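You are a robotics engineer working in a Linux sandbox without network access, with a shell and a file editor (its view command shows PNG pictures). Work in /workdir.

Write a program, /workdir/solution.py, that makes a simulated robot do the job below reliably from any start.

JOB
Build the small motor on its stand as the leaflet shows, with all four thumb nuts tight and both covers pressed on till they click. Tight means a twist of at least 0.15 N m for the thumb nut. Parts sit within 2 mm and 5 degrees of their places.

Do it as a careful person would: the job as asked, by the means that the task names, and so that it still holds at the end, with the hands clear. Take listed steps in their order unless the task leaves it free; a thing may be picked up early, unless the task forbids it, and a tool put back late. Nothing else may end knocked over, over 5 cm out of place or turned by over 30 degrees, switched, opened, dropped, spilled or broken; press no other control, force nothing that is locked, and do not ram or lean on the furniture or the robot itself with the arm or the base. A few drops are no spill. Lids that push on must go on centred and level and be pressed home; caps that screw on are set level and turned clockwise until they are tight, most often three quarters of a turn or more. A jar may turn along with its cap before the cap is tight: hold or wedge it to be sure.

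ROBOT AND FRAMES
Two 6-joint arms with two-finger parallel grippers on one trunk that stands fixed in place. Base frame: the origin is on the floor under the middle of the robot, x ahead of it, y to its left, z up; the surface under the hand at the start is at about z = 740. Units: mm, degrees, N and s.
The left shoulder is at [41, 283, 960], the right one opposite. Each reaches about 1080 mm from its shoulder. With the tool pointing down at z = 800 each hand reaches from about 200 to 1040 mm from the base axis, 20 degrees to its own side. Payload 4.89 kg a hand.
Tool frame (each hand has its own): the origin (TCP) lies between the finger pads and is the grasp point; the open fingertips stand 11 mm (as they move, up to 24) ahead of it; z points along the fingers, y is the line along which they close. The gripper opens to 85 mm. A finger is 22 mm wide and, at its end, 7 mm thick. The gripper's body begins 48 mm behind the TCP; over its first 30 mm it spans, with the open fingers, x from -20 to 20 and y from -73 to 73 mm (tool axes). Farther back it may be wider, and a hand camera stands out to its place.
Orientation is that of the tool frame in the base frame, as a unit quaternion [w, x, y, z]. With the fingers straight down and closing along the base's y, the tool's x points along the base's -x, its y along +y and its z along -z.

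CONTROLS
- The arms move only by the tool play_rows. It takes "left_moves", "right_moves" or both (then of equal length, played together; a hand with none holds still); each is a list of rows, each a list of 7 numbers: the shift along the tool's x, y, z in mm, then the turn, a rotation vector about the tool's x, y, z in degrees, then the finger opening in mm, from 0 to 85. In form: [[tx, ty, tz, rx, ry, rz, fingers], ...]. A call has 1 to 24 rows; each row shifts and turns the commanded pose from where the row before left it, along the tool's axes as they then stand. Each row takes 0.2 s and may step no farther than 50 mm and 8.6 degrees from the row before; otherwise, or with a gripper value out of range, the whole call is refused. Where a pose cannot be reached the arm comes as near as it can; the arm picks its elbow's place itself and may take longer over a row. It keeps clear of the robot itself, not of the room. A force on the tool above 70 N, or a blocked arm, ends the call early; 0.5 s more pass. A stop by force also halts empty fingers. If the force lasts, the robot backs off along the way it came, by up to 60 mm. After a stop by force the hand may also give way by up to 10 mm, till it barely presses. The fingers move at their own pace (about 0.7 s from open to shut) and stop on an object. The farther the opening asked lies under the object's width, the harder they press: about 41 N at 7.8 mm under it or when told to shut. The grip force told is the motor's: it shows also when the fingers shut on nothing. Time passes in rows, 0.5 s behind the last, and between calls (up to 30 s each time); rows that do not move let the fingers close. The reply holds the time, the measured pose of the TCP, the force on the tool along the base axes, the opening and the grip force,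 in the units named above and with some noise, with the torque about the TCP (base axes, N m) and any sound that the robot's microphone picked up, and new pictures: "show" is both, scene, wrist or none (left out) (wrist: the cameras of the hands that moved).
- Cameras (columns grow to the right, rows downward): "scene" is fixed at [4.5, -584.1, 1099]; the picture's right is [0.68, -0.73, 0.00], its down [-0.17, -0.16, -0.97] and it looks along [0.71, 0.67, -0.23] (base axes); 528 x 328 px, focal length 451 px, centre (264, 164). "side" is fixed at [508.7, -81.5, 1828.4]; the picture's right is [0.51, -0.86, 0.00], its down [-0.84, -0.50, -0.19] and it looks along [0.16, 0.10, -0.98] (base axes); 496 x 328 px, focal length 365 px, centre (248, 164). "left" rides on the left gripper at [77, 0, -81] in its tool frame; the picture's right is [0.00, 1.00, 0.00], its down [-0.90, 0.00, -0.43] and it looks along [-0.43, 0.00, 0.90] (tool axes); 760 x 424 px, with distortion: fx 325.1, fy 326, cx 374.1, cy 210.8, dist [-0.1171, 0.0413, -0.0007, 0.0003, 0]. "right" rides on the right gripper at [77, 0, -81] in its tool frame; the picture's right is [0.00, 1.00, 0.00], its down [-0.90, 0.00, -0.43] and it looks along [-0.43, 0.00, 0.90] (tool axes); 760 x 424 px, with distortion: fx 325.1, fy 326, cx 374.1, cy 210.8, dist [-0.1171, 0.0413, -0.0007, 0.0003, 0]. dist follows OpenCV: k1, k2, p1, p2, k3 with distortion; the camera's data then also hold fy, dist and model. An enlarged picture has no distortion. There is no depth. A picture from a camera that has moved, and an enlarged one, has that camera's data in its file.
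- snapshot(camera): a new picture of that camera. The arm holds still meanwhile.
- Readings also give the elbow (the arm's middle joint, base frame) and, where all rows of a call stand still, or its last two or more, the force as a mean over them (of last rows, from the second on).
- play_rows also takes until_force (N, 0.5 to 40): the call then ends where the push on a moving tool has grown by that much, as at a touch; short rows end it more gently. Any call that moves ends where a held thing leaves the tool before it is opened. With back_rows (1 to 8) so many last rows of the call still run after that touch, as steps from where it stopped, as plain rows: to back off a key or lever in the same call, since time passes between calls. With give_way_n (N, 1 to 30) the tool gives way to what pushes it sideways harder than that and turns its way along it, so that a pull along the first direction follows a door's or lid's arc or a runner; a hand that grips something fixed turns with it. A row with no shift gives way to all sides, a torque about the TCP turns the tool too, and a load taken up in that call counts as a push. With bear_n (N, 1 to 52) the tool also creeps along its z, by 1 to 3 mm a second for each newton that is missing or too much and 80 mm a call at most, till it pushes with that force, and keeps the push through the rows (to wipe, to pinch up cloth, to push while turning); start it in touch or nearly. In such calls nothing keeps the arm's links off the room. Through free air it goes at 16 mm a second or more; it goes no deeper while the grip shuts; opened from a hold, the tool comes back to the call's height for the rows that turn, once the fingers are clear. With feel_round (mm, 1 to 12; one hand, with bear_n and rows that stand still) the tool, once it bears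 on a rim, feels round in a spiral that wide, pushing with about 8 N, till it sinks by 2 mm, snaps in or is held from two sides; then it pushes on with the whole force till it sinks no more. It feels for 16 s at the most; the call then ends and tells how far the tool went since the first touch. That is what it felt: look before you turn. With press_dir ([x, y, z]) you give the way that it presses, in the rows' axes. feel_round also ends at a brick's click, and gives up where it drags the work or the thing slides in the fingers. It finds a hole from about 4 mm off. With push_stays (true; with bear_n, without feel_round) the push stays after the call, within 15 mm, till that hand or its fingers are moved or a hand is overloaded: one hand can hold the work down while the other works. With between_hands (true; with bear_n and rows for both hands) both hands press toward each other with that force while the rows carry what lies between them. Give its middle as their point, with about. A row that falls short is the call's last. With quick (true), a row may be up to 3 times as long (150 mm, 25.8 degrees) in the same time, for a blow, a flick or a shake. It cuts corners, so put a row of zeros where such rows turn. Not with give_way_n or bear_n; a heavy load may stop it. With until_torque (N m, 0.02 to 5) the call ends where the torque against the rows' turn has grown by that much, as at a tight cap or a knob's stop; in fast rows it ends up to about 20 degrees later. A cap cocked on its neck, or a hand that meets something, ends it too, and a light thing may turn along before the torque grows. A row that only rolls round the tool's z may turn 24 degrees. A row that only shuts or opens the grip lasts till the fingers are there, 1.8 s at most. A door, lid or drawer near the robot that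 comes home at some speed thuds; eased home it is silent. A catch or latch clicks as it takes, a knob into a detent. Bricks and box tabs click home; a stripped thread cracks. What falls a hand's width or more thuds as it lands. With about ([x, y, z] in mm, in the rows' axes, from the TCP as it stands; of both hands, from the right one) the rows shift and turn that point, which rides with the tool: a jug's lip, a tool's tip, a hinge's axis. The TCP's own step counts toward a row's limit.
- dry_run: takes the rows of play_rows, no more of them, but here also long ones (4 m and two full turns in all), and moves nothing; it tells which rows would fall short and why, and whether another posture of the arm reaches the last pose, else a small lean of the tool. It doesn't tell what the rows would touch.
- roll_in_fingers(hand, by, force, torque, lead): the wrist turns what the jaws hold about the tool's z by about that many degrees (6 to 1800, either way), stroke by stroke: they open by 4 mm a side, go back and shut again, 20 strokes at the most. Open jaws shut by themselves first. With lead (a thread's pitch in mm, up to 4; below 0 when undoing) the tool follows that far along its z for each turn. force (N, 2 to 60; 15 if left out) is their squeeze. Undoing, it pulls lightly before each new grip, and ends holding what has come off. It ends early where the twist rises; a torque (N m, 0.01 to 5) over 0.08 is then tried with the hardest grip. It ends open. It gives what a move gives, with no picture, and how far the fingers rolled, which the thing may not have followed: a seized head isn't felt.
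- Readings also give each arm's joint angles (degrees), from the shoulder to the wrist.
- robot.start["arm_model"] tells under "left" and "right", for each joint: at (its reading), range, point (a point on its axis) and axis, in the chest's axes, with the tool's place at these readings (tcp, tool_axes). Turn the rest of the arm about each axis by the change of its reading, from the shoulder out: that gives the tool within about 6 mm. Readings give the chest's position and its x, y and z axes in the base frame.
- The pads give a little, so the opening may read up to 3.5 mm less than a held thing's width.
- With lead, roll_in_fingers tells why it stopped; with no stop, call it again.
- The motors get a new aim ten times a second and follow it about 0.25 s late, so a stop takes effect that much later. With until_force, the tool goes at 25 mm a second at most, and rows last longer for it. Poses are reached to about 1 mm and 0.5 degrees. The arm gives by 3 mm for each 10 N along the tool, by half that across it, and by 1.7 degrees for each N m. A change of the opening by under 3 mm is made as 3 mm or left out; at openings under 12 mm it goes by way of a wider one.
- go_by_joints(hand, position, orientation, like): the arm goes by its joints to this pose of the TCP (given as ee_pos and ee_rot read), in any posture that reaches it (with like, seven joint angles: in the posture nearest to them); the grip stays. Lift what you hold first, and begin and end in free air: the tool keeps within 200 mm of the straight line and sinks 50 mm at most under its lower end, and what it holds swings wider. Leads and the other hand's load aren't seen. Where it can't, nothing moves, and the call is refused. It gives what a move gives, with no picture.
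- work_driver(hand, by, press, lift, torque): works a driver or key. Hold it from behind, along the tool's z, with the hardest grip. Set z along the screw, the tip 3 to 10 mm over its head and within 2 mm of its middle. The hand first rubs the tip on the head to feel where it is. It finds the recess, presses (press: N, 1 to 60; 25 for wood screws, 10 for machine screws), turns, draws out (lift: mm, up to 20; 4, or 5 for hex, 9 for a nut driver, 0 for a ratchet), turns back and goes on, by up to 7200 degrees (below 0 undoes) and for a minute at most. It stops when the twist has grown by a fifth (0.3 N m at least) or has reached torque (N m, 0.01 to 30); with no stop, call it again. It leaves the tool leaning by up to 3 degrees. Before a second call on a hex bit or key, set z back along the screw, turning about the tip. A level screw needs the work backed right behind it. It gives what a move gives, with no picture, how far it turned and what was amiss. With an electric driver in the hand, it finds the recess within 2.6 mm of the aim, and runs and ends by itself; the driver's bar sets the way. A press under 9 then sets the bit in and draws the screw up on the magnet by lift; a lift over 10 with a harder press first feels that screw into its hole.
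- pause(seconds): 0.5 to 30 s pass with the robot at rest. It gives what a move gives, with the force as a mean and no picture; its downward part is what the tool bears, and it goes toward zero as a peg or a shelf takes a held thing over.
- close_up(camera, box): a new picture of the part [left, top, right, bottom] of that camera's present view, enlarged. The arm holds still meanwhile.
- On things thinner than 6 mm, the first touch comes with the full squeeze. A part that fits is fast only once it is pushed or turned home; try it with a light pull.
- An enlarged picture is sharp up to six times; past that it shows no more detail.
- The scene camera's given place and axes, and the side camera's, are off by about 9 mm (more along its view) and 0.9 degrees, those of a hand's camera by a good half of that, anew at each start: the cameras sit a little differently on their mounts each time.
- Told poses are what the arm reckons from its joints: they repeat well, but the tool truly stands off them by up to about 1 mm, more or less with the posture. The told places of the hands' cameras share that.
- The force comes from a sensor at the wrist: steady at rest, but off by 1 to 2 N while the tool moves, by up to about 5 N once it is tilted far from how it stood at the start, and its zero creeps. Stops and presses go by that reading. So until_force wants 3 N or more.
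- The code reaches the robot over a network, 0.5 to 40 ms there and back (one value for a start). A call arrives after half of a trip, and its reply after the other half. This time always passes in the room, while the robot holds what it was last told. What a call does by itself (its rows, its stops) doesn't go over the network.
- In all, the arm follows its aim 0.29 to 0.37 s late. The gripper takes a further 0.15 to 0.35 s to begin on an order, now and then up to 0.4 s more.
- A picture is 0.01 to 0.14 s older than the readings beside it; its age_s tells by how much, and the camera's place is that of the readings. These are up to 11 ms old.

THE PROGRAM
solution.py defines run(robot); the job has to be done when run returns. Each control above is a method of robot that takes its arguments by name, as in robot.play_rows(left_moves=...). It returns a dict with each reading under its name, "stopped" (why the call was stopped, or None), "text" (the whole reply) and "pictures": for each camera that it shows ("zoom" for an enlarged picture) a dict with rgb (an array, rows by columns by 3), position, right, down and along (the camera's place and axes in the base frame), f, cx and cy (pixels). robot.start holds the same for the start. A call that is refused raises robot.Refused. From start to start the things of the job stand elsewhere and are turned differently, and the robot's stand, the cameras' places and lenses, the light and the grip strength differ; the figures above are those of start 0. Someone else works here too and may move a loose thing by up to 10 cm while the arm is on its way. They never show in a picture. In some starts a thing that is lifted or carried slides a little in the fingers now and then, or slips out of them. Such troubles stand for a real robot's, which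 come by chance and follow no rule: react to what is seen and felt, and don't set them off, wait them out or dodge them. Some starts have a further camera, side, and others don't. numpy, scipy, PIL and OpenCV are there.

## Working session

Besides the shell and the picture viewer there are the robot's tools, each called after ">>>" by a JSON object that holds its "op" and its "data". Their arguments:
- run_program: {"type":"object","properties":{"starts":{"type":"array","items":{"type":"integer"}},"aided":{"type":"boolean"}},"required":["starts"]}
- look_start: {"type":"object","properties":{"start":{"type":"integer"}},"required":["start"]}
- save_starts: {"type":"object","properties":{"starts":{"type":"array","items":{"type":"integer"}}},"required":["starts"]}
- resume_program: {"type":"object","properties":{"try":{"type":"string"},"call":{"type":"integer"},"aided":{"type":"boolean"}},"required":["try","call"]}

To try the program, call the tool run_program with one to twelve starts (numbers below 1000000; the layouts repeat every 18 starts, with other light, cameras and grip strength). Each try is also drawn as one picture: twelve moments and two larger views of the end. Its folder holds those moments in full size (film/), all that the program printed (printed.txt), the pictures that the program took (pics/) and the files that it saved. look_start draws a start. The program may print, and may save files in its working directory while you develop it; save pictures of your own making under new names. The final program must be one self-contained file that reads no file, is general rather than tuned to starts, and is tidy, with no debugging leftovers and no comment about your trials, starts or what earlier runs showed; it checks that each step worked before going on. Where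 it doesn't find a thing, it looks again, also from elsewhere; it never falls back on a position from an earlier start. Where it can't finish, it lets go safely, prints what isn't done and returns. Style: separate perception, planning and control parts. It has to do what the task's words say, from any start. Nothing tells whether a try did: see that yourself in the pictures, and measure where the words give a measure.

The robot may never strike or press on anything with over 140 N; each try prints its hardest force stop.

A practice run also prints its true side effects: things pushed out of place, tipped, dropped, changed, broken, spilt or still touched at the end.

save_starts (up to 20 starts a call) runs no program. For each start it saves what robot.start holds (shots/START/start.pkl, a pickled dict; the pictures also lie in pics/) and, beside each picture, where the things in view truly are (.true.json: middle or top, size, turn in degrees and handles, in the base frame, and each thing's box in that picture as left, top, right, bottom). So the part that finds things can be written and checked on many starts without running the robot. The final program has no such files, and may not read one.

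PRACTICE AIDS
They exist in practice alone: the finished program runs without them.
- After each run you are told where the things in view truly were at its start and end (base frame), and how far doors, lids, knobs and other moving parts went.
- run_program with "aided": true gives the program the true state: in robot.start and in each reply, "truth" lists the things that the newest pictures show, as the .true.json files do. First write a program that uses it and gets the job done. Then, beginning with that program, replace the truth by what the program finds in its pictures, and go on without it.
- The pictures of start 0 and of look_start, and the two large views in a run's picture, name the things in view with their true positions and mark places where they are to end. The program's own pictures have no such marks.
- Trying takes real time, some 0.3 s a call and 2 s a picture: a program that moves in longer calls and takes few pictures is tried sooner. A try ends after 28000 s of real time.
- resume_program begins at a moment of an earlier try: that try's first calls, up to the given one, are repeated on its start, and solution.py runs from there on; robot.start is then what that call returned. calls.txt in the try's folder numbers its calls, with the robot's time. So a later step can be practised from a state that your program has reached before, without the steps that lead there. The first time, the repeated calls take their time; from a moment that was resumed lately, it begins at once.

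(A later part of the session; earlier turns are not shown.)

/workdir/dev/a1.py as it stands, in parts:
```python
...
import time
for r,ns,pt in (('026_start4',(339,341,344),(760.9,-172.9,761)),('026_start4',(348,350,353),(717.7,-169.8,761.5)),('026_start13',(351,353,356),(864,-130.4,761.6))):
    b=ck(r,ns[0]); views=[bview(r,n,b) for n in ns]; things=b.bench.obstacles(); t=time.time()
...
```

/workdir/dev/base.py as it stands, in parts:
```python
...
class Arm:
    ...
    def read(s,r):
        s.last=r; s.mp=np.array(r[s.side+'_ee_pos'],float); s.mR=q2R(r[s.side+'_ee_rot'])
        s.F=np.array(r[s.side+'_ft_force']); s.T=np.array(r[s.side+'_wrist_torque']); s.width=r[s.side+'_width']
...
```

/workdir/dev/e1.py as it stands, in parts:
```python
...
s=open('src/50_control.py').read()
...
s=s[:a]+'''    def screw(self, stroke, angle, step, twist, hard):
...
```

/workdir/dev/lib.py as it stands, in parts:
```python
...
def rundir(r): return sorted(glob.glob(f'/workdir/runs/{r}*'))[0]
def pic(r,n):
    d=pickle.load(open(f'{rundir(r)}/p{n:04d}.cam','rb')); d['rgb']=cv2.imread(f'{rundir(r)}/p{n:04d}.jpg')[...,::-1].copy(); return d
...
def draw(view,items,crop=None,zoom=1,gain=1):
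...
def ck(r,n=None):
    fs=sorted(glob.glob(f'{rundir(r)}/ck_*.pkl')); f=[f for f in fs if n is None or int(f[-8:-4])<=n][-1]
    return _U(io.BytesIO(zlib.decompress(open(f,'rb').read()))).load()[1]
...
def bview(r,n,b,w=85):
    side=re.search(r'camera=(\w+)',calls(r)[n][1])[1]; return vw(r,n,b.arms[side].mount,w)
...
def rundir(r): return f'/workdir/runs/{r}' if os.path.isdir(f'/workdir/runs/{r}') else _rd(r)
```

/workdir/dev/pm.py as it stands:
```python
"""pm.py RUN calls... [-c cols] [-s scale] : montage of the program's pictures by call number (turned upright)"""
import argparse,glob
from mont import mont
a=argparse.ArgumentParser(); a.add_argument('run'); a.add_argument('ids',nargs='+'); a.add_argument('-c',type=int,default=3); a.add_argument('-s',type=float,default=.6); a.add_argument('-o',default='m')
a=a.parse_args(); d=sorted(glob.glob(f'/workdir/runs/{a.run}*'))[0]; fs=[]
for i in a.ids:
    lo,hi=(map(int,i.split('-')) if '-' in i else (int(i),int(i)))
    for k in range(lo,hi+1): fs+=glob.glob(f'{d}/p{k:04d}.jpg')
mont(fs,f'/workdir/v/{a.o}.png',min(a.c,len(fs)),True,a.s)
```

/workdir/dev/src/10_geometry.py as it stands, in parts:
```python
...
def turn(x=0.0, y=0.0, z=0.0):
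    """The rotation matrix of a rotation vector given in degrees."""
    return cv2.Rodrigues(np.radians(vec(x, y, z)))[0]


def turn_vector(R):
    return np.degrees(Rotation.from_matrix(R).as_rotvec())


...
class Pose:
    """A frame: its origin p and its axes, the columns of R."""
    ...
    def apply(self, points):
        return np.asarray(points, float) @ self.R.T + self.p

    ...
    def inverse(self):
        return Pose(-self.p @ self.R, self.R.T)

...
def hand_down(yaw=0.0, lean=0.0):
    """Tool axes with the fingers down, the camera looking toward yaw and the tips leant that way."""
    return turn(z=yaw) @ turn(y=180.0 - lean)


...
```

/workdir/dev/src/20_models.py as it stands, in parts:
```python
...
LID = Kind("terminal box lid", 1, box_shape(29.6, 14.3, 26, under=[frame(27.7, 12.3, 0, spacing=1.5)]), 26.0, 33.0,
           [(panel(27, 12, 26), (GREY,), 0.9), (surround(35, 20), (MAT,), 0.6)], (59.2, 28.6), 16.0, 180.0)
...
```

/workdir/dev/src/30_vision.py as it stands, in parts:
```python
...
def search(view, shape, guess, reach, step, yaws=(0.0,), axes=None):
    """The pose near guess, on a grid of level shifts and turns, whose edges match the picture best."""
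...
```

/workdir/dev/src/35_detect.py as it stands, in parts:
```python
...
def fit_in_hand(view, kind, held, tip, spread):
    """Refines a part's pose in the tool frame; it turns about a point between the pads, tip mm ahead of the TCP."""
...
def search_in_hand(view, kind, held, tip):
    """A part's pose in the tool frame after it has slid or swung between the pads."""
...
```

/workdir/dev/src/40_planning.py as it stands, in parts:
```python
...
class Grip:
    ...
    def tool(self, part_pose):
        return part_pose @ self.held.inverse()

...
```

```bash
cd /workdir; sed -n '/^def fit_edges/,/^def search/p' dev/src/30* | head -70; cat dev/lib.py | head -70 | cut -c1-220
```

```text
def fit_edges(scene, spread, windows):
    """Finds the values for which scene(values), a list of (view, camera pose, shape, pose), matches the pictures.

    spread is how far each value may be expected from zero; windows are the search widths in mm.
    """
    spread = np.asarray(spread, float)
    values, free = np.zeros(len(spread)), np.flatnonzero(spread)
    support, count = 0.0, 0
    for window in windows:
        matches = []
        for view, camera, shape, pose in scene(values):
            view.pose = camera
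            points, normals = edges_in_view(view, shape, pose)
            if len(points) == 0:
                return Fit(values, 0.0, 0)
            pixels, scale = view.project(pose.apply(points)), view.scale(pose.p)
            offsets, weights = nearest_edges(view, pixels, normals, max(window * scale, 2.0))
            matches.append((points, normals, pixels + normals * offsets[:, None], weights, scale))

        def misses(x):
            return np.concatenate([((view.project(pose.apply(points), camera) - found) * normals).sum(1) / scale
                                   for (view, camera, _, pose), (points, normals, found, _, scale)
                                   in zip(scene(x), matches)])

        weights = np.concatenate([m[3] for m in matches])
        grain = np.concatenate([np.full(len(m[0]), max(window / 4, 0.45 / m[4])) for m in matches])
        miss = misses(values)
        slope = np.column_stack([(misses(values + 0.01 * np.eye(len(values))[k]) - miss) * 100 for k in free])
        change = np.zeros(len(free))
        for _ in range(5):
            w = weights / (1 + ((miss + slope @ change) / grain) ** 2) / (3 * grain) ** 2
            change = -np.linalg.solve((slope.T * w) @ slope + np.diag(spread[free] ** -2),
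                                      slope.T @ (w * miss) + values[free] / spread[free] ** 2)
        values[free] += change
        support = float(np.mean((weights > 0.25) & (np.abs(miss + slope @ change) < 2 * grain)))
        count = len(miss)
    for view, camera, _, _ in scene(values):
        view.pose = camera
    return Fit(values, support, count)


FINE = (1.2, 0.8, 0.5, 0.5)


def fit_pose(views, shape, guess, spread, windows=FINE):
    """Refines a pose; spread gives the doubt in x, y, z and in the turns about them (0 holds one fixed)."""
    fit = fit_edges(lambda x: [(v, v.pose, shape, guess.nudged(x)) for v in views], spread, windows)
    fit.pose = guess.nudged(fit.values)
    return fit


def fit_mount(pads):
    """The hand camera's true pose against its told one, from (view, shape) of the hand's own pads."""
    view, shape = pads[0]
    view.pose = view.told
    found = [search(view, shape, view.tool.shifted(view.pose.R[:, 2] * depth), 13, 0.8, axes=view.pose.R.T[:2])
             for depth in np.arange(-24, 27.1, 1.5)]
    rough = Pose(view.pose.R.T @ (view.tool.p - max(found, key=lambda f: f[1])[0].p))
    fit = fit_edges(lambda x: [(v, v.told @ rough.nudged(x), s, v.tool) for v, s in pads],
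                    (2, 2, 2, 0.6, 0.6, 0.6), FINE)
    note("pads", rough.nudged(fit.values), fit.support)
    return rough.nudged(fit.values)


def locate_stand(view, guess):
    """The bare stand's pose to within a few mm, from a rough guess."""
    rough = search(view, STAND, guess, 33, 3, np.arange(-18, 19, 3))[0]
    return search(view, STAND, rough, 4.5, 1.5, np.arange(-3, 3.1, 1.5))[0]


import glob,pickle,sys,os,json
sys.path.insert(0,'/workdir/dev')
from mont import mont
for f in sorted(glob.glob('/workdir/dev/src/*.py')): exec(compile(open(f).read(),f,'exec'))
np.set_printoptions(precision=2,suppress=True,linewidth=170)
def note(*a): pass
def checkpoint(*a): pass
def rundir(r): return sorted(glob.glob(f'/workdir/runs/{r}*'))[0]
def pic(r,n):
    d=pickle.load(open(f'{rundir(r)}/p{n:04d}.cam','rb')); d['rgb']=cv2.imread(f'{rundir(r)}/p{n:04d}.jpg')[...,::-1].copy(); return d
def loadpic(path):
    d=json.load(open(path[:-4]+'.json')); d={k:(np.array(v) if isinstance(v,list) else v) for k,v in d.items()}
    d['rgb']=cv2.imread(path)[...,::-1].copy(); return d
def draw(view,items,crop=None,zoom=1,gain=1):
    im=np.clip(view.rgb[...,::-1]*float(gain),0,255).astype('u1')
    im=cv2.resize(im,None,fx=zoom,fy=zoom,interpolation=cv2.INTER_CUBIC); allp=[]
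    for shape,pose in items:
        P,N=edges_in_view(view,shape,pose); px=(view.project(pose.apply(P))+.5)*zoom-.5; allp.append(px)
        for u in px: cv2.circle(im,(int(u[0]*16),int(u[1]*16)),12,(255,0,255),-1,cv2.LINE_AA,4)
    if crop and len(np.vstack(allp)):
        a=np.vstack(allp); lo=np.maximum(a.min(0)-crop,0).astype(int); hi=(a.max(0)+crop).astype(int); im=im[lo[1]:hi[1],lo[0]:hi[0]]
    return im
def heat(views,poses,fn,A,B,blur=0.12,occl=None):
    """score of edges fn(a,b) over a grid; returns array"""
    H=np.zeros((len(B),len(A)))
    for v,pose in zip(views,poses):
        sg=max(blur*v.scale(pose.p),1.0); im=v.tones(sg)
        for j,b in enumerate(B):
            S=np.stack([fn(a,b) for a in A])
            px=v.project(pose.apply(S[...,:3])); t=unit(v.project(pose.apply(S[...,:3]+.1*S[...,3:]))-px); n=t[...,::-1]*(1,-1)
            g=np.linalg.norm(read_pixels(im,px+n*sg*.7)-read_pixels(im,px-n*sg*.7),axis=-1)*v.shows(px)
            H[j]+=(g/(g+.4)).sum(1)/np.maximum(v.shows(px).sum(1),1)
    return H/len(views)
def peaks(H,A,B,n=12):
    m=(H==ndimage.maximum_filter(H,5)); j,i=np.nonzero(m); o=np.argsort(-H[j,i])[:n]
    return ' '.join(f'({A[i[k]]:.2f},{B[j[k]]:.2f}):{H[j[k],i[k]]:.2f}' for k in o)
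_a=np.radians(np.arange(0,360,4.))
def circ(r,z): return np.column_stack([r*np.cos(_a),r*np.sin(_a),z+0*_a,-np.sin(_a),np.cos(_a),0*_a])
def sq(h,z,c=10,hy=None):
    t=np.linspace(-1,1,24); o=[]; hy=hy or h
    for s in(-1,1):
        o.append(np.column_stack([t*(h-c),0*t+s*hy,0*t+z,0*t+1,0*t,0*t])); o.append(np.column_stack([0*t+s*h,t*(hy-c),0*t+z,0*t,0*t+1,0*t]))
    return np.vstack(o)
PAL=np.array([(60,110,60),(0,0,0),(200,200,200),(0,200,255),(0,0,255),(255,60,0),(0,255,0),(120,60,120)],'u1')
def hand_screen(v,w): return (Shape([],hand_solids(w)[:8]),v.told@CAMERA_MOUNT.inverse())
import re
def mounts(r):
    o={}
    for l in open(f'{rundir(r)}/log.txt'):
        m=re.search(r'joint (\w+) <\[(.*?)\] r\[(.*?)\]> \S+ <\[(.*?)\] r\[(.*?)\]>',l)
        if m:
            v=[np.array(g.split(),float) for g in m.groups()[1:]]; o[m[1]]=(Pose(v[0],turn(*v[1])),Pose(v[2],turn(*v[3])))
    return o
def vw(r,n,mount,w=85):
    v=View(pic(r,n),mount); v.tool=v.told@CAMERA_MOUNT.inverse(); v.screens=[(Shape([],hand_solids(w)[:8]),v.tool)]; return v
import io,zlib
class _U(pickle.Unpickler):
    def persistent_load(self,k): return None if k[0] in('robot','refused') else np.zeros(k[1],'u1') if k[0]=='img' else {**{('k',k.name):k for k in KINDS+[POST]},**{('s',i):s for i,s in enumerate(SEATS)}}[k]
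    def find_class(self,m,n): return globals()[n] if n in globals() and not m.startswith('numpy') else super().find_class(m,n)
def ck(r,n=None):
    fs=sorted(glob.glob(f'{rundir(r)}/ck_*.pkl')); f=[f for f in fs if n is None or int(f[-8:-4])<=n][-1]
    return _U(io.BytesIO(zlib.decompress(open(f,'rb').read()))).load()[1]
def calls(r):
    o={}
    for l in open(f'{rundir(r)}/replies.txt'):
        m=re.match(r'\[(\d+)\] (\w+) (.*)',l)
        if m: o[int(m[1])]=(m[2],m[3])
    return o
def bview(r,n,b,w=85):
    side=re.search(r'camera=(\w+)',calls(r)[n][1])[1]; return vw(r,n,b.arms[side].mount,w)
```

```bash
cd /workdir; cat > dev/t_slid.py <<'E'
from lib import *
def vals(s): return np.array(s.split(),float)
for r,n in [('026_start12',489),('026_start13',59),('026_start15',88),('026_start2',41),('029_start30',165),('030_start50',74),('030_start53',213),('029_start31',434),('030_start51',380),('030_start53',604)]:
    L=open(rundir(r)+'/log.txt').read().splitlines()
    i=[k for k,l in enumerate(L) if l.startswith(f'[{n}]  load, wide')][0]
    g=[l for l in L[:i] if ' gripped ' in l][-1]; ng=int(g[1:g.index(']')])
    j=[k for k in range(i,len(L)) if 'CHECKPOINT over' in L[k] or 'CHECKPOINT trouble' in L[k]][0]; b=ck(r,int(L[j][1:L[j].index(']')])); load=b.arm.load
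    if load is None: print(r,n,'no load'); continue
    old=load.gripped
    for k in range(j,i-1,-1):
        m=re.search(r'load, wide <\[(.*?)\] r\[(.*?)\]> (\S+) \d+ True',L[k])
        if m and float(m[3])>float(L[k-1].split()[-2])+0.08: old=old@Pose(vals(m[1]),turn(*vals(m[2]))).inverse()
    now,ref=bview(r,n,b,load.grip.width),bview(r,ng,b,load.grip.width); kind=load.kind
    new=search_in_hand(now,kind,old,load.grip.pivot).pose; d=old.inverse()@new
    S=lambda v,p:fit_in_hand(v,kind,p,load.grip.pivot,(0.5,0.3,0.3,0.3,0.3,1.0*bool(kind.period))).support
    t=[x for x in (pic(r,n)['truth'] or []) if np.linalg.norm(np.array(x['centre'])-now.tool.apply(old.apply(kind.middle)))<12]
    print(r,n,kind.name,d.p,turn_vector(d.R),f'now old {S(now,old):.2f} new {S(now,new):.2f} | ref old {S(ref,old):.2f} new {S(ref,new):.2f}', t and (now.tool.apply(old.apply(kind.middle))-t[0]['centre'],t[0]['tilt']))
E
export OMP_NUM_THREADS=1; python dev/t_slid.py; python dev/pm.py 029_start30 160-166 -c 4 -s 0.5 -o m
```

```text
026_start12 489 rear end shield [ 0.29 -0.01 -3.58] [ 0.06 -1.22 -0.03] now old 0.34 new 0.66 | ref old 0.66 new 0.35 (array([-0.23,  0.72,  4.07]), 0)
026_start13 59 terminal block [ 0.01 -1.81 -4.06] [ 3.93 -0.03 -0.16] now old 0.63 new 0.84 | ref old 0.80 new 0.78 (array([ 1.32, -0.96, -0.47]), 1)
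026_start15 88 capacitor [-3.86  0.05 -4.39] [-0.16 25.98  0.1 ] now old 0.65 new 0.75 | ref old 0.74 new 0.72 (array([ 0.66,  1.08, -1.72]), 0)
026_start2 41 terminal block [-0.05  0.02 -1.44] [0.3  0.01 0.09] now old 0.67 new 0.73 | ref old 0.73 new 0.77 (array([ 0.96, -1.33,  1.7 ]), 0)
029_start30 165 bearing [ 1.38 -0.03 -0.99] [ 0.01 -3.85  0.  ] now old 0.69 new 0.87 | ref old 0.91 new 0.60 []Traceback (most recent call last):
  File "/workdir/dev/t_slid.py", line 7, in <module>
    j=[k for k in range(i,len(L)) if 'CHECKPOINT over' in L[k] or 'CHECKPOINT trouble' in L[k]][0]; b=ck(r,int(L[j][1:L[j].index(']')])); load=b.arm.load
                                                                                                      ~~^^^^^^^^^^^^^^^^^^^^^^^^^^^^^^^^
  File "/workdir/dev/lib.py", line 62, in ck
    return _U(io.BytesIO(zlib.decompress(open(f,'rb').read()))).load()[1]
           ~~~~~~~~~~~~~~~~~~~~~~~~~~~~~~~~~~~~~~~~~~~~~~~~~~~~~~~~~^^
AttributeError: 'Builder' object has no attribute 'probe'
```

```bash
cd /workdir; echo "Builder.probe=lambda *a:None" >> dev/lib.py; export OMP_NUM_THREADS=1; python dev/t_slid.py 2>&1 | tail -5;  awk -F'[][]' '$2>=99 && $2<=290' runs/030_start44/log.txt | grep -v 'CHECKPOINT\|missing (terminal box lid) clues ()' | cut -c1-220 | head -50
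```

```text
030_start50 74 capacitor [-0.39 -0.03 -0.6 ] [0.   0.03 0.03] now old 0.55 new 0.63 | ref old 0.75 new 0.73 (array([-1.13,  0.31, -0.29]), 0)
030_start53 213 stator [-0.11  0.04 -3.71] [0.07 0.13 0.  ] now old 0.41 new 0.90 | ref old 0.91 new 0.33 (array([0.67, 0.03, 3.31]), 0)
029_start31 434 thumb nut [ 4.5  -0.05 -6.26] [-0.02 -4.37 -0.  ] now old 0.80 new 0.63 | ref old 0.86 new 0.57 []
030_start51 380 spacer sleeve [ 6.33 -0.2  -4.69] [ 0.01 -9.82  0.  ] now old 0.51 new 0.55 | ref old 0.62 new 0.63 (array([-0.41,  0.8 ,  0.69]), 0)
030_start53 604 thumb nut [ 0.16  0.06 -2.14] [ 0.01 -2.22  0.  ] now old 0.86 new 0.80 | ref old 0.88 new 0.85 (array([1.61, 0.75, 0.23]), 0)
[99] TROUBLE terminal box lid it slipped out of the fingers at [772.56 485.83 935.66] 
[101] looked [772.56 485.83] missing (terminal box lid) clues ((terminal box lid [779. 532. 755.]))
[108]  inspected terminal box lid [778.63 531.86 754.57] 3 views (<[776.75 529.84 764.1 ] r[ -0.62  -0.21 -97.31]> 179.42 0.62 1393 True)
[108]   -> (<[776.68 529.72 766.  ] r[  0.     0.   -97.32]> 180.00 False)
[108] plan terminal box lid LAYS left lean -48 width 28.60 depth 12 tilt 180.00 90.00 <[778.03 540.21 767.9 ] r[-34.48  39.19  77.44]> <[764.46 480.2  780.17] r[ -0. -42.  -0.]> 5.12
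[111]  on bench <[777.01 529.87 765.73] r[  0.     0.   -97.32]> 0.91 312
[114]  on bench <[776.99 530.   765.73] r[  0.     0.   -97.38]> 1.00 173
[116]  shut 28.40 [0.4 0.2 0.3] [ 0.81 -0.48 -0.26]
[117]  gripped [-0.3  -0.06  0.51  0.    0.03  0.  ] 0.81 175
[120]  load [-0.15 -0.05 -0.11 -0.01  0.04 -0.03] 0.74 175
[123]  set down [0.44 0.32 0.28] [0.1 0.4 1.3]
[132]  inspected terminal box lid [779.36 480.2  769.33] 3 views (<[765.25 479.86 769.18] r[-1.34 89.91  1.32]> 89.92 0.58 1108 True)
[132]   -> (<[765.25 479.86 769.6 ] r[-1.33 89.99  1.33]> 90.00 False)
[132] plan terminal box lid LAYS left lean -30 width 28.60 depth 20 tilt 90.00 21.48 <[785.15 480.45 781.57] r[-0.44 30.    1.66]> <[770.75 480.2  773.75] r[ -0.   -38.52  -0.  ]> 2.93
[134]  on bench <[765.15 480.14 769.33] r[ 0.27 90.   -0.27]> 0.85 163
[137]  on bench <[765.39 480.17 769.33] r[ 0.19 90.   -0.19]> 0.87 126
[139]  shut 28.40 [-0.1 -0.3  1.3] [ 0.51  0.3  -0.24]
[140]  gripped [-0.45  0.12  0.25  0.   -0.04  0.  ] 0.82 121
[142]  load [ 0.08 -0.   -0.11 -0.01 -0.1   0.04] 0.83 121
[145]  set down [ 0.05 -0.47 -0.52] [0.3 0.7 1. ]
[154]  inspected terminal box lid [779.36 480.2  762.67] 3 views (<[779.62 479.01 738.57] r[-0.68  0.03  0.47]> 0.68 0.63 1004 True)
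[154]   -> (<[779.62 479.16 740.  ] r[ 0.   -0.    0.47]> 0.00 True)
[154] plan terminal box lid FITS left lean 0.00 width 28.60 depth 16.00 tilt 0.00 0.00 <[779.62 479.16 773.82] r[ 0.   -0.    0.47]> <[776.58 100.21 823.22] r[ 0.   0.  89.9]> 10.39
[156]  on bench <[779.54 479.02 739.73] r[ 0.   -0.    0.23]> 0.98 247
[159]  on bench <[779.47 479.01 739.73] r[ 0.   -0.   -0.25]> 0.71 224
[161]  shut 28.80 [0.2 0.3 0.7] [-0.18  0.17  0.15]
[162]  gripped [-0.1  -0.04  0.63  0.    0.    0.53] 0.61 173
[163] TROUBLE terminal box lid it slipped out of the fingers at [778.01 192.87 935.21] 
[165] looked [778.01 192.87] missing (terminal box lid) clues ((terminal box lid [874. 244. 755.]))
[172]  inspected terminal box lid [873.75 244.13 754.89] 3 views (<[877.51 242.89 765.55] r[ -5.43  14.04 -88.56]> 166.41 0.36 1332 False)
[174] looked [818.68 240.08] missing (terminal box lid) clues ((terminal box lid [873. 244. 755.]))
[181]  inspected terminal box lid [872.75 243.54 754.62] 3 views (<[877.68 244.31 766.1 ] r[ -3.46   3.36 -88.48]> 175.64 0.38 1290 False)
[183] looked [748.68 100.08] missing (terminal box lid) clues ((terminal box lid [873. 244. 755.]))
[190]  inspected terminal box lid [872.92 243.83 754.65] 3 views (<[877.58 244.73 766.1 ] r[ -3.43   3.51 -88.47]> 175.57 0.39 1289 False)
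[192] looked [828.68 300.08] missing (terminal box lid) clues ((terminal box lid [874. 240. 755.]))
[201]  inspected terminal box lid [776.58 100.21 800.15] 3 views (<[778.39  99.74 785.22] r[  2.61  -0.21 -88.7 ]> 2.37 0.39 962 False)
[251]  inspected terminal box lid [776.58 100.21 800.15] 3 views (<[764.54 100.98 785.38] r[64.62 63.94 72.21]> 83.27 0.42 870 False)
[257] looked [818.68 -39.92] missing (terminal box lid) clues ((terminal box lid [873. 217. 755.]))
[265]  inspected terminal box lid [873.24 216.78 754.96] 3 views (<[876.21 240.39 762.94] r[ -2.31   2.2  -88.63]> 177.12 0.41 1165 True)
[265]   -> (<[875.56 240.37 766.  ] r[  0.     0.   -88.65]> 180.00 False)
[265] plan terminal box lid LAYS left lean 42 width 59.20 depth 12 tilt 180.00 90.00 <[869.7  240.23 765.49] r[  0.49 -42.     1.29]> <[769.84 296.49 762.59] r[-12.56  46.87  28.21]> 10.02
[269]  on bench <[877.39 240.78 765.73] r[  0.     0.   -94.77]> 0.08 399
[269] TROUBLE terminal box lid it isn't where it was at [869.3  240.33 793.1 ] 
[273] looked [869.3  240.33] missing (terminal box lid) clues ((terminal box lid [874. 244. 755.]))
[275] looked [818.68 240.08] missing (terminal box lid) clues ((terminal box lid [873. 244. 755.]))
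[277] looked [828.68 300.08] missing (terminal box lid) clues ((terminal box lid [874. 241. 755.]))
[281] looked [748.68 100.08] missing (terminal box lid) clues ((terminal box lid [873. 244. 755.]))
[288]  inspected terminal box lid [776.58 100.21 800.15] 3 views (<[787.18 103.17 791.67] r[-61.54  63.45 -71.48]> 98.78 0.37 749 False)
```

```bash
cd /workdir; cat dev/src/36*; cat > /tmp/a.py <<'E'
import sys; sys.path.insert(0,'/workdir/dev')
from lib import *
r='030_start44'; b=ck(r,163); ims=[]
for n in (168,170,172,269):
    v=bview(r,n,b); print(n,[(t['name'],t['centre'],t['yaw'],t['tilt'],t['foot_top_z']) for t in pic(r,n)['truth']])
    ims.append(cv2.resize(draw(v,[(LID.shape,Pose((877.51,242.89,765.55),turn(-5.43,14.04,-88.56)@hand_down()))]),(700,390)))
cv2.imwrite('/workdir/v/m.png',np.vstack([np.hstack(ims[:2]),np.hstack(ims[2:])]))
E
ls runs/030_start44/p01[67]*.jpg | xargs -n1 basename | tr '\n' ' '; python /tmp/a.py
```

```text
# =================================================================================================
# Perception: parts that have fallen
# =================================================================================================

def landing(view, pixel, things, height):
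    """The point on a pixel's ray that is so high above the bench, or above what stands on it."""
    points = view.pose.p + unit(view.rays(pixel)) * np.arange(60.0, 1200.0)[:, None]
    room = np.min([shape.distance(pose.local(points - UP * height)) for shape, pose in things], axis=0)
    return points[np.argmax((room < 0) | (points[:, 2] < TABLE_Z + height))]


def odd_pixels(view, things):
    """Marks what is neither the bench nor one of the known things."""
    colours, light = colour_map(view), colour_offsets(view)[2]
    solids = sorted(((solid, pose) for shape, pose in things for solid in shape.solids),
                    key=lambda thing: thing[1].apply(thing[0].hull())[:, 2].max())
    covered = np.zeros(colours.shape, np.uint8)
    for number, (solid, pose) in enumerate(solids, 2):
        paint(covered, view, pose.apply(solid.hull()), 1, int(2 * view.scale(pose.p)) + 1)
        if any(solid is other for other in PLAIN):
            top = frame(solid.half_x - 3, solid.half_y - 3, solid.high, solid.at, solid.corner, 8)[:, :3]
            paint(covered, view, pose.apply(top), number, 1)
    odd = (covered == 0) & (colours != MAT) & (bench_top(colours) > 0)
    for number in np.unique(covered[covered > 1]):
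        face = covered == number
        odd |= face & (np.isin(colours, (GOLD, RED, GREEN, BLUE)) | (abs(light - np.median(light[face])) > 0.8))
    return odd & (colours != UNKNOWN)


def strays(view, things, kind):
    """The middles of the odd blobs in a picture that may be a part of this kind, the likeliest first."""
    scale = view.focal[0] / (view.pose.p[2] - TABLE_Z)
    odd, colours = odd_pixels(view, things).astype(np.uint8), colour_map(view)
    for operation, size in ((cv2.MORPH_OPEN, 2.0), (cv2.MORPH_CLOSE, 3.0), (cv2.MORPH_OPEN, 4.0)):
        odd = cv2.morphologyEx(odd, operation, cv2.getStructuringElement(cv2.MORPH_ELLIPSE, (int(size * scale) + 1,) * 2))
    _, labels, stats, centres = cv2.connectedComponentsWithStats(odd)
    found = []
    for number, centre in enumerate(centres[1:], 1):
        size = np.sqrt(stats[number, cv2.CC_STAT_AREA]) / view.scale(view.on_level(centre, TABLE_Z)) / kind.bulk
        share = np.isin(colours[labels == number], kind.patches[0][1]).mean()
        if 0.4 < size < 1.9 and (share > 0.04 or kind is WHEEL):
            heights = [0.35 * kind.bulk] + [WAISTS[ROTOR]] * (kind is ROTOR)
            found += [(abs(np.log(size)) - share, landing(view, centre, things, height)) for height in heights]
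    return [middle for _, middle in sorted(found, key=lambda f: f[0])]


def lies(kind):
    """The ways in which a part may come to rest, as turns from upright; most look much the same upside down."""
    if kind.period:
        return [turn(), turn(x=90), turn(x=180) if kind is SHIELD else turn(y=90)]
    return [turn(y=tilt) for tilt in ((0, 124, 180) if kind is WHEEL else (0, 90))]


def sweep(view, shape, pose, shifts, step):
    """How well a shape's edges match the picture with its pose shifted by each of the shifts."""
    across = np.linalg.svd((pose.p - view.pose.p)[None])[2][1:]
    cells, back = np.unique(np.round(shifts @ across.T / step), axis=0, return_inverse=True)
    points, normals = edges_in_view(view, shape, pose)
    if len(points) < 12:
        return np.zeros(len(shifts))
    poses = [pose.shifted(step * cell @ across) for cell in cells]
    return edge_scores(view, points, normals, poses, 0.55 * step)[back.ravel()]


def rough_poses(views, kind, middle, step):
    """For each lie, the poses round a point whose edges match all views best."""
    reach = 9 + kind.bulk / 4
    grid = np.mgrid[-reach:reach:0.7 * step, -reach:reach:0.7 * step, -13:13:0.7 * step].reshape(3, -1).T
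    shifts, swing = grid[np.linalg.norm(grid, axis=1) < reach], 110 * step / np.hypot(kind.radius, kind.height / 2)
    for lie in lies(kind):
        span, found = kind.period or 360.0 * (abs(lie[2, 2]) < 0.9), []
        for yaw in np.linspace(0, span, int(span / swing) + 1, endpoint=False):
            pose = kind.around(middle, turn(z=yaw) @ lie)
            scores = sum(sweep(view, kind.shape, pose, shifts, step) for view in views)
            scores[kind.lowest(pose) + shifts[:, 2] < TABLE_Z - 2 - step / 2] = 0
            found.append((scores.max(), pose.shifted(shifts[scores.argmax()])))
        scores = np.array([score for score, _ in found])
        peaks = np.flatnonzero((scores >= np.roll(scores, 1)) & (scores >= np.roll(scores, -1)))
        yield from (found[k][1] for k in peaks[np.argsort(-scores[peaks])[:2]] if scores[k] > 0)


def fit_freely(views, kind, guess, step):
    """Refines a part's place and lie."""
    middle = Pose(guess.apply(kind.middle))
    fit = fit_edges(lambda x: [(v, v.pose, kind.shape, middle.nudged(x) @ middle.inverse() @ guess) for v in views],
                    (3, 3, 3, 8, 8, 8), np.geomspace(1.5 * step, 0.6, 6))
    fit.pose = middle.nudged(fit.values) @ middle.inverse() @ guess
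    return fit


def look_alikes(kind, pose):
    """The poses in which the part takes up about the same room as in this one."""
    turns = Rotation.create_group("O").as_matrix() if kind.period else [turn(), turn(x=180)]
    return [kind.around(pose.apply(kind.middle), pose.R @ R) for R in turns
            if np.abs(np.abs(R) @ kind.size - kind.size).max() < 3 and (R[:, 0].sum() > 0 or not kind.period)]


def marks_match(views, kind, pose):
    """How well the part's marks show where this pose puts them, up to 1; 0.4 if none would show."""
    matches = []
    for view, (points, normal, dark) in itertools.product(views, MARKS.get(kind, [])):
        points = pose.apply(points)
        facing = unit(view.pose.p - points.mean(0)) @ pose.R @ normal
        if facing > 0.2 and unhidden(view, points[::9], view.screens, 0.0).mean() > 0.8:
            tones = read_pixels(view.tones(0.45 * view.scale(pose.p)), view.project(points))
            matches.append(max((tones[~dark].mean(0) - tones[dark].mean(0)) * dark.std() / (tones.std(0) + 0.05)))
    return np.mean(matches) if matches else 0.4


def fit_fallen(views, kind, middle, guesses=()):
    """How a part lies near a point, from views of it from several sides; None if there is nothing to fit."""
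    step = np.clip(kind.bulk / 10, 1.3, 3.0)
    fits = [fit_freely(views, kind, pose, step) for pose in [*guesses, *rough_poses(views, kind, middle, step)]]
    for fit in sorted(fits, key=lambda f: -f.support)[:2]:
        fits += [fit_freely(views, kind, pose, step / 2) for pose in look_alikes(kind, fit.pose)]
    return max(fits, key=lambda f: f.support + 0.7 * marks_match(views, kind, f.pose), default=None)


def convinces(fit, views, kind, least):
    """Whether a fit shows the part. The shiny rotor has faint edges, and the motor has many that match by chance."""
    found = np.concatenate([colour_map(view)[silhouette(view, kind, fit.pose)] for view in views])
    in_colour = np.isin(found, kind.patches[0][1]).sum() > 0.12 * len(found)
    least += 0.08 * (kind.lowest(fit.pose) > TABLE_Z + 20) - 0.1 * (kind is ROTOR)
    return fit.support > (least if in_colour else 0.66)


def upended(kind, pose):
    return kind.around(pose.apply(kind.middle), pose.R @ turn(x=180))


def at_rest(kind, pose, stand, up):
    """A fitted pose made exact, where the part plainly lies on the bench or on the stand's base plate.

    A part whose ends look alike is taken to have its top toward up.
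    """
    if kind in (*EITHER_WAY_UP, NUT) and pose.R[:, 2] @ up < 0:
        pose = upended(kind, pose)
    middle = pose.apply(kind.middle)
    on_plate = BASE_PLATE.distance(stand.local(middle) * (1, 1, 0) + UP * BASE_PLATE.high) <= 0.1
    level = stand.p[2] + BASE_PLATE.high if on_plate else TABLE_Z
    for guess in (kind.around(middle, squared(pose.R, 2, kind.period)), pose):
        if angle_between(guess.R, pose.R) < 8 and abs(kind.lowest(guess) - level) < 3:
            return guess.raised(level - kind.lowest(guess))
    return pose
p0162.jpg p0165.jpg p0167.jpg p0169.jpg p0172.jpg p0174.jpg p0176.jpg p0178.jpg Traceback (most recent call last):
  File "/tmp/a.py", line 5, in <module>
    v=bview(r,n,b); print(n,[(t['name'],t['centre'],t['yaw'],t['tilt'],t['foot_top_z']) for t in pic(r,n)['truth']])
  File "/workdir/dev/lib.py", line 70, in bview
    side=re.search(r'camera=(\w+)',calls(r)[n][1])[1]; return vw(r,n,b.arms[side].mount,w)
         ~~~~~~~~~~~~~~~~~~~~~~~~~~~~~~~~~~~~~~~~~^^^
TypeError: 'NoneType' object is not subscriptable
```

View /workdir/v/m.png

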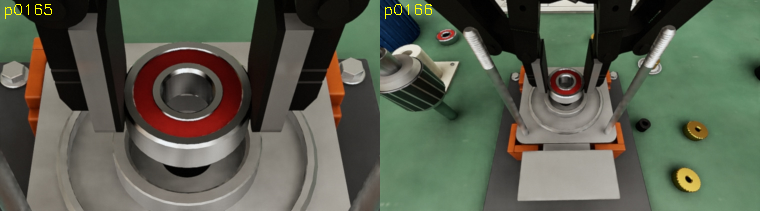

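```bash
cd /workdir; sed -i 's/(168,170,172,269)/(167,169,172,269)/' /tmp/a.py; python /tmp/a.py
```

```text
167 [('ball bearing', [976.0, 85.0, 745.0], -103.0, 0, [740.0, 750.0]), ('finned stator', [687.0, 132.0, 772.0], -163.0, 0, [740.0, 804.0]), ('motor rotor', [969.0, 181.0, 806.0], 140.0, 0, [740.0, 872.0]), ('ball bearing', [809.0, -27.0, 745.0], 147.0, 0, [740.0, 750.0]), ('rear end shield', [905.0, -91.0, 751.0], -95.0, 0, [740.0, 763.0]), ('spacer sleeve', [976.0, -111.0, 746.0], -152.0, 0, [740.0, 752.0]), ('spacer sleeve', [852.0, 231.0, 746.0], 180.0, 0, [740.0, 752.0]), ('spacer sleeve', [679.0, 42.0, 746.0], -171.0, 0, [740.0, 752.0]), ('encoder wheel', [784.0, -216.0, 747.0], -95.0, 0, [740.0, 754.0]), ('run capacitor', [778.0, 111.0, 794.0], -90.0, 0, [781.0, 807.0]), ('terminal block', [778.0, 86.0, 793.0], -90.0, 0, [781.0, 806.0]), ('thumb nut', [861.0, -173.0, 745.0], 94.0, 0, [740.0, 750.0]), ('thumb nut', [778.0, -117.0, 745.0], 135.0, 0, [740.0, 750.0]), ('thumb nut', [994.0, 32.0, 745.0], -132.0, 0, [740.0, 750.0]), ('thumb nut', [819.0, -334.0, 745.0], -83.0, 0, [740.0, 750.0]), ('encoder cover', [681.0, -166.0, 758.0], -134.0, 0, [740.0, 776.0])]
169 [('ball bearing', [976.0, 85.0, 745.0], -103.0, 0, [740.0, 750.0]), ('finned stator', [687.0, 132.0, 772.0], -163.0, 0, [740.0, 804.0]), ('motor rotor', [969.0, 181.0, 806.0], 140.0, 0, [740.0, 872.0]), ('ball bearing', [809.0, -27.0, 745.0], 147.0, 0, [740.0, 750.0]), ('rear end shield', [905.0, -91.0, 751.0], -95.0, 0, [740.0, 763.0]), ('spacer sleeve', [976.0, -111.0, 746.0], -152.0, 0, [740.0, 752.0]), ('spacer sleeve', [852.0, 231.0, 746.0], 180.0, 0, [740.0, 752.0]), ('spacer sleeve', [679.0, 42.0, 746.0], -171.0, 0, [740.0, 752.0]), ('encoder wheel', [784.0, -216.0, 747.0], -95.0, 0, [740.0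, 754.0]), ('run capacitor', [778.0, 111.0, 794.0], -90.0, 0, [781.0, 807.0]), ('terminal block', [778.0, 86.0, 793.0], -90.0, 0, [781.0, 806.0]), ('thumb nut', [861.0, -173.0, 745.0], 94.0, 0, [740.0, 750.0]), ('thumb nut', [778.0, -117.0, 745.0], 135.0, 0, [740.0, 750.0]), ('thumb nut', [994.0, 32.0, 745.0], -132.0, 0, [740.0, 750.0]), ('thumb nut', [819.0, -334.0, 745.0], -83.0, 0, [740.0, 750.0]), ('encoder cover', [681.0, -166.0, 758.0], -134.0, 0, [740.0, 776.0])]
172 [('ball bearing', [976.0, 85.0, 745.0], -103.0, 0, [740.0, 750.0]), ('finned stator', [687.0, 132.0, 772.0], -163.0, 0, [740.0, 804.0]), ('motor rotor', [969.0, 181.0, 806.0], 140.0, 0, [740.0, 872.0]), ('ball bearing', [809.0, -27.0, 745.0], 147.0, 0, [740.0, 750.0]), ('rear end shield', [905.0, -91.0, 751.0], -95.0, 0, [740.0, 763.0]), ('spacer sleeve', [976.0, -111.0, 746.0], -152.0, 0, [740.0, 752.0]), ('spacer sleeve', [852.0, 231.0, 746.0], 180.0, 0, [740.0, 752.0]), ('spacer sleeve', [679.0, 42.0, 746.0], -171.0, 0, [740.0, 752.0]), ('encoder wheel', [784.0, -216.0, 747.0], -95.0, 0, [740.0, 754.0]), ('run capacitor', [778.0, 111.0, 794.0], -90.0, 0, [781.0, 807.0]), ('terminal block', [778.0, 86.0, 793.0], -90.0, 0, [781.0, 806.0]), ('thumb nut', [861.0, -173.0, 745.0], 94.0, 0, [740.0, 750.0]), ('thumb nut', [778.0, -117.0, 745.0], 135.0, 0, [740.0, 750.0]), ('thumb nut', [994.0, 32.0, 745.0], -132.0, 0, [740.0, 750.0]), ('thumb nut', [819.0, -334.0, 745.0], -83.0, 0, [740.0, 750.0]), ('encoder cover', [681.0, -166.0, 758.0], -134.0, 0, [740.0, 776.0])]
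269 [('ball bearing', [976.0, 85.0, 745.0], -103.0, 0, [740.0, 750.0]), ('finned stator', [687.0, 132.0, 772.0], -163.0, 0, [740.0, 804.0]), ('motor rotor', [969.0, 181.0, 806.0], 140.0, 0, [740.0, 872.0]), ('ball bearing', [809.0, -27.0, 745.0], 147.0, 0, [740.0, 750.0]), ('rear end shield', [905.0, -91.0, 751.0], -95.0, 0, [740.0, 763.0]), ('spacer sleeve', [976.0, -111.0, 746.0], -152.0, 0, [740.0, 752.0]), ('spacer sleeve', [852.0, 231.0, 746.0], 180.0, 0, [740.0, 752.0]), ('spacer sleeve', [679.0, 42.0, 746.0], -171.0, 0, [740.0, 752.0]), ('encoder wheel', [784.0, -216.0, 747.0], -95.0, 0, [740.0, 754.0]), ('run capacitor', [778.0, 111.0, 794.0], -90.0, 0, [781.0, 807.0]), ('terminal block', [778.0, 86.0, 793.0], -90.0, 0, [781.0, 806.0]), ('thumb nut', [861.0, -173.0, 745.0], 94.0, 0, [740.0, 750.0]), ('thumb nut', [778.0, -117.0, 745.0], 135.0, 0, [740.0, 750.0]), ('thumb nut', [994.0, 32.0, 745.0], -132.0, 0, [740.0, 750.0]), ('thumb nut', [819.0, -334.0, 745.0], -83.0, 0, [740.0, 750.0]), ('encoder cover', [681.0, -166.0, 758.0], -134.0, 0, [740.0, 776.0])]
```

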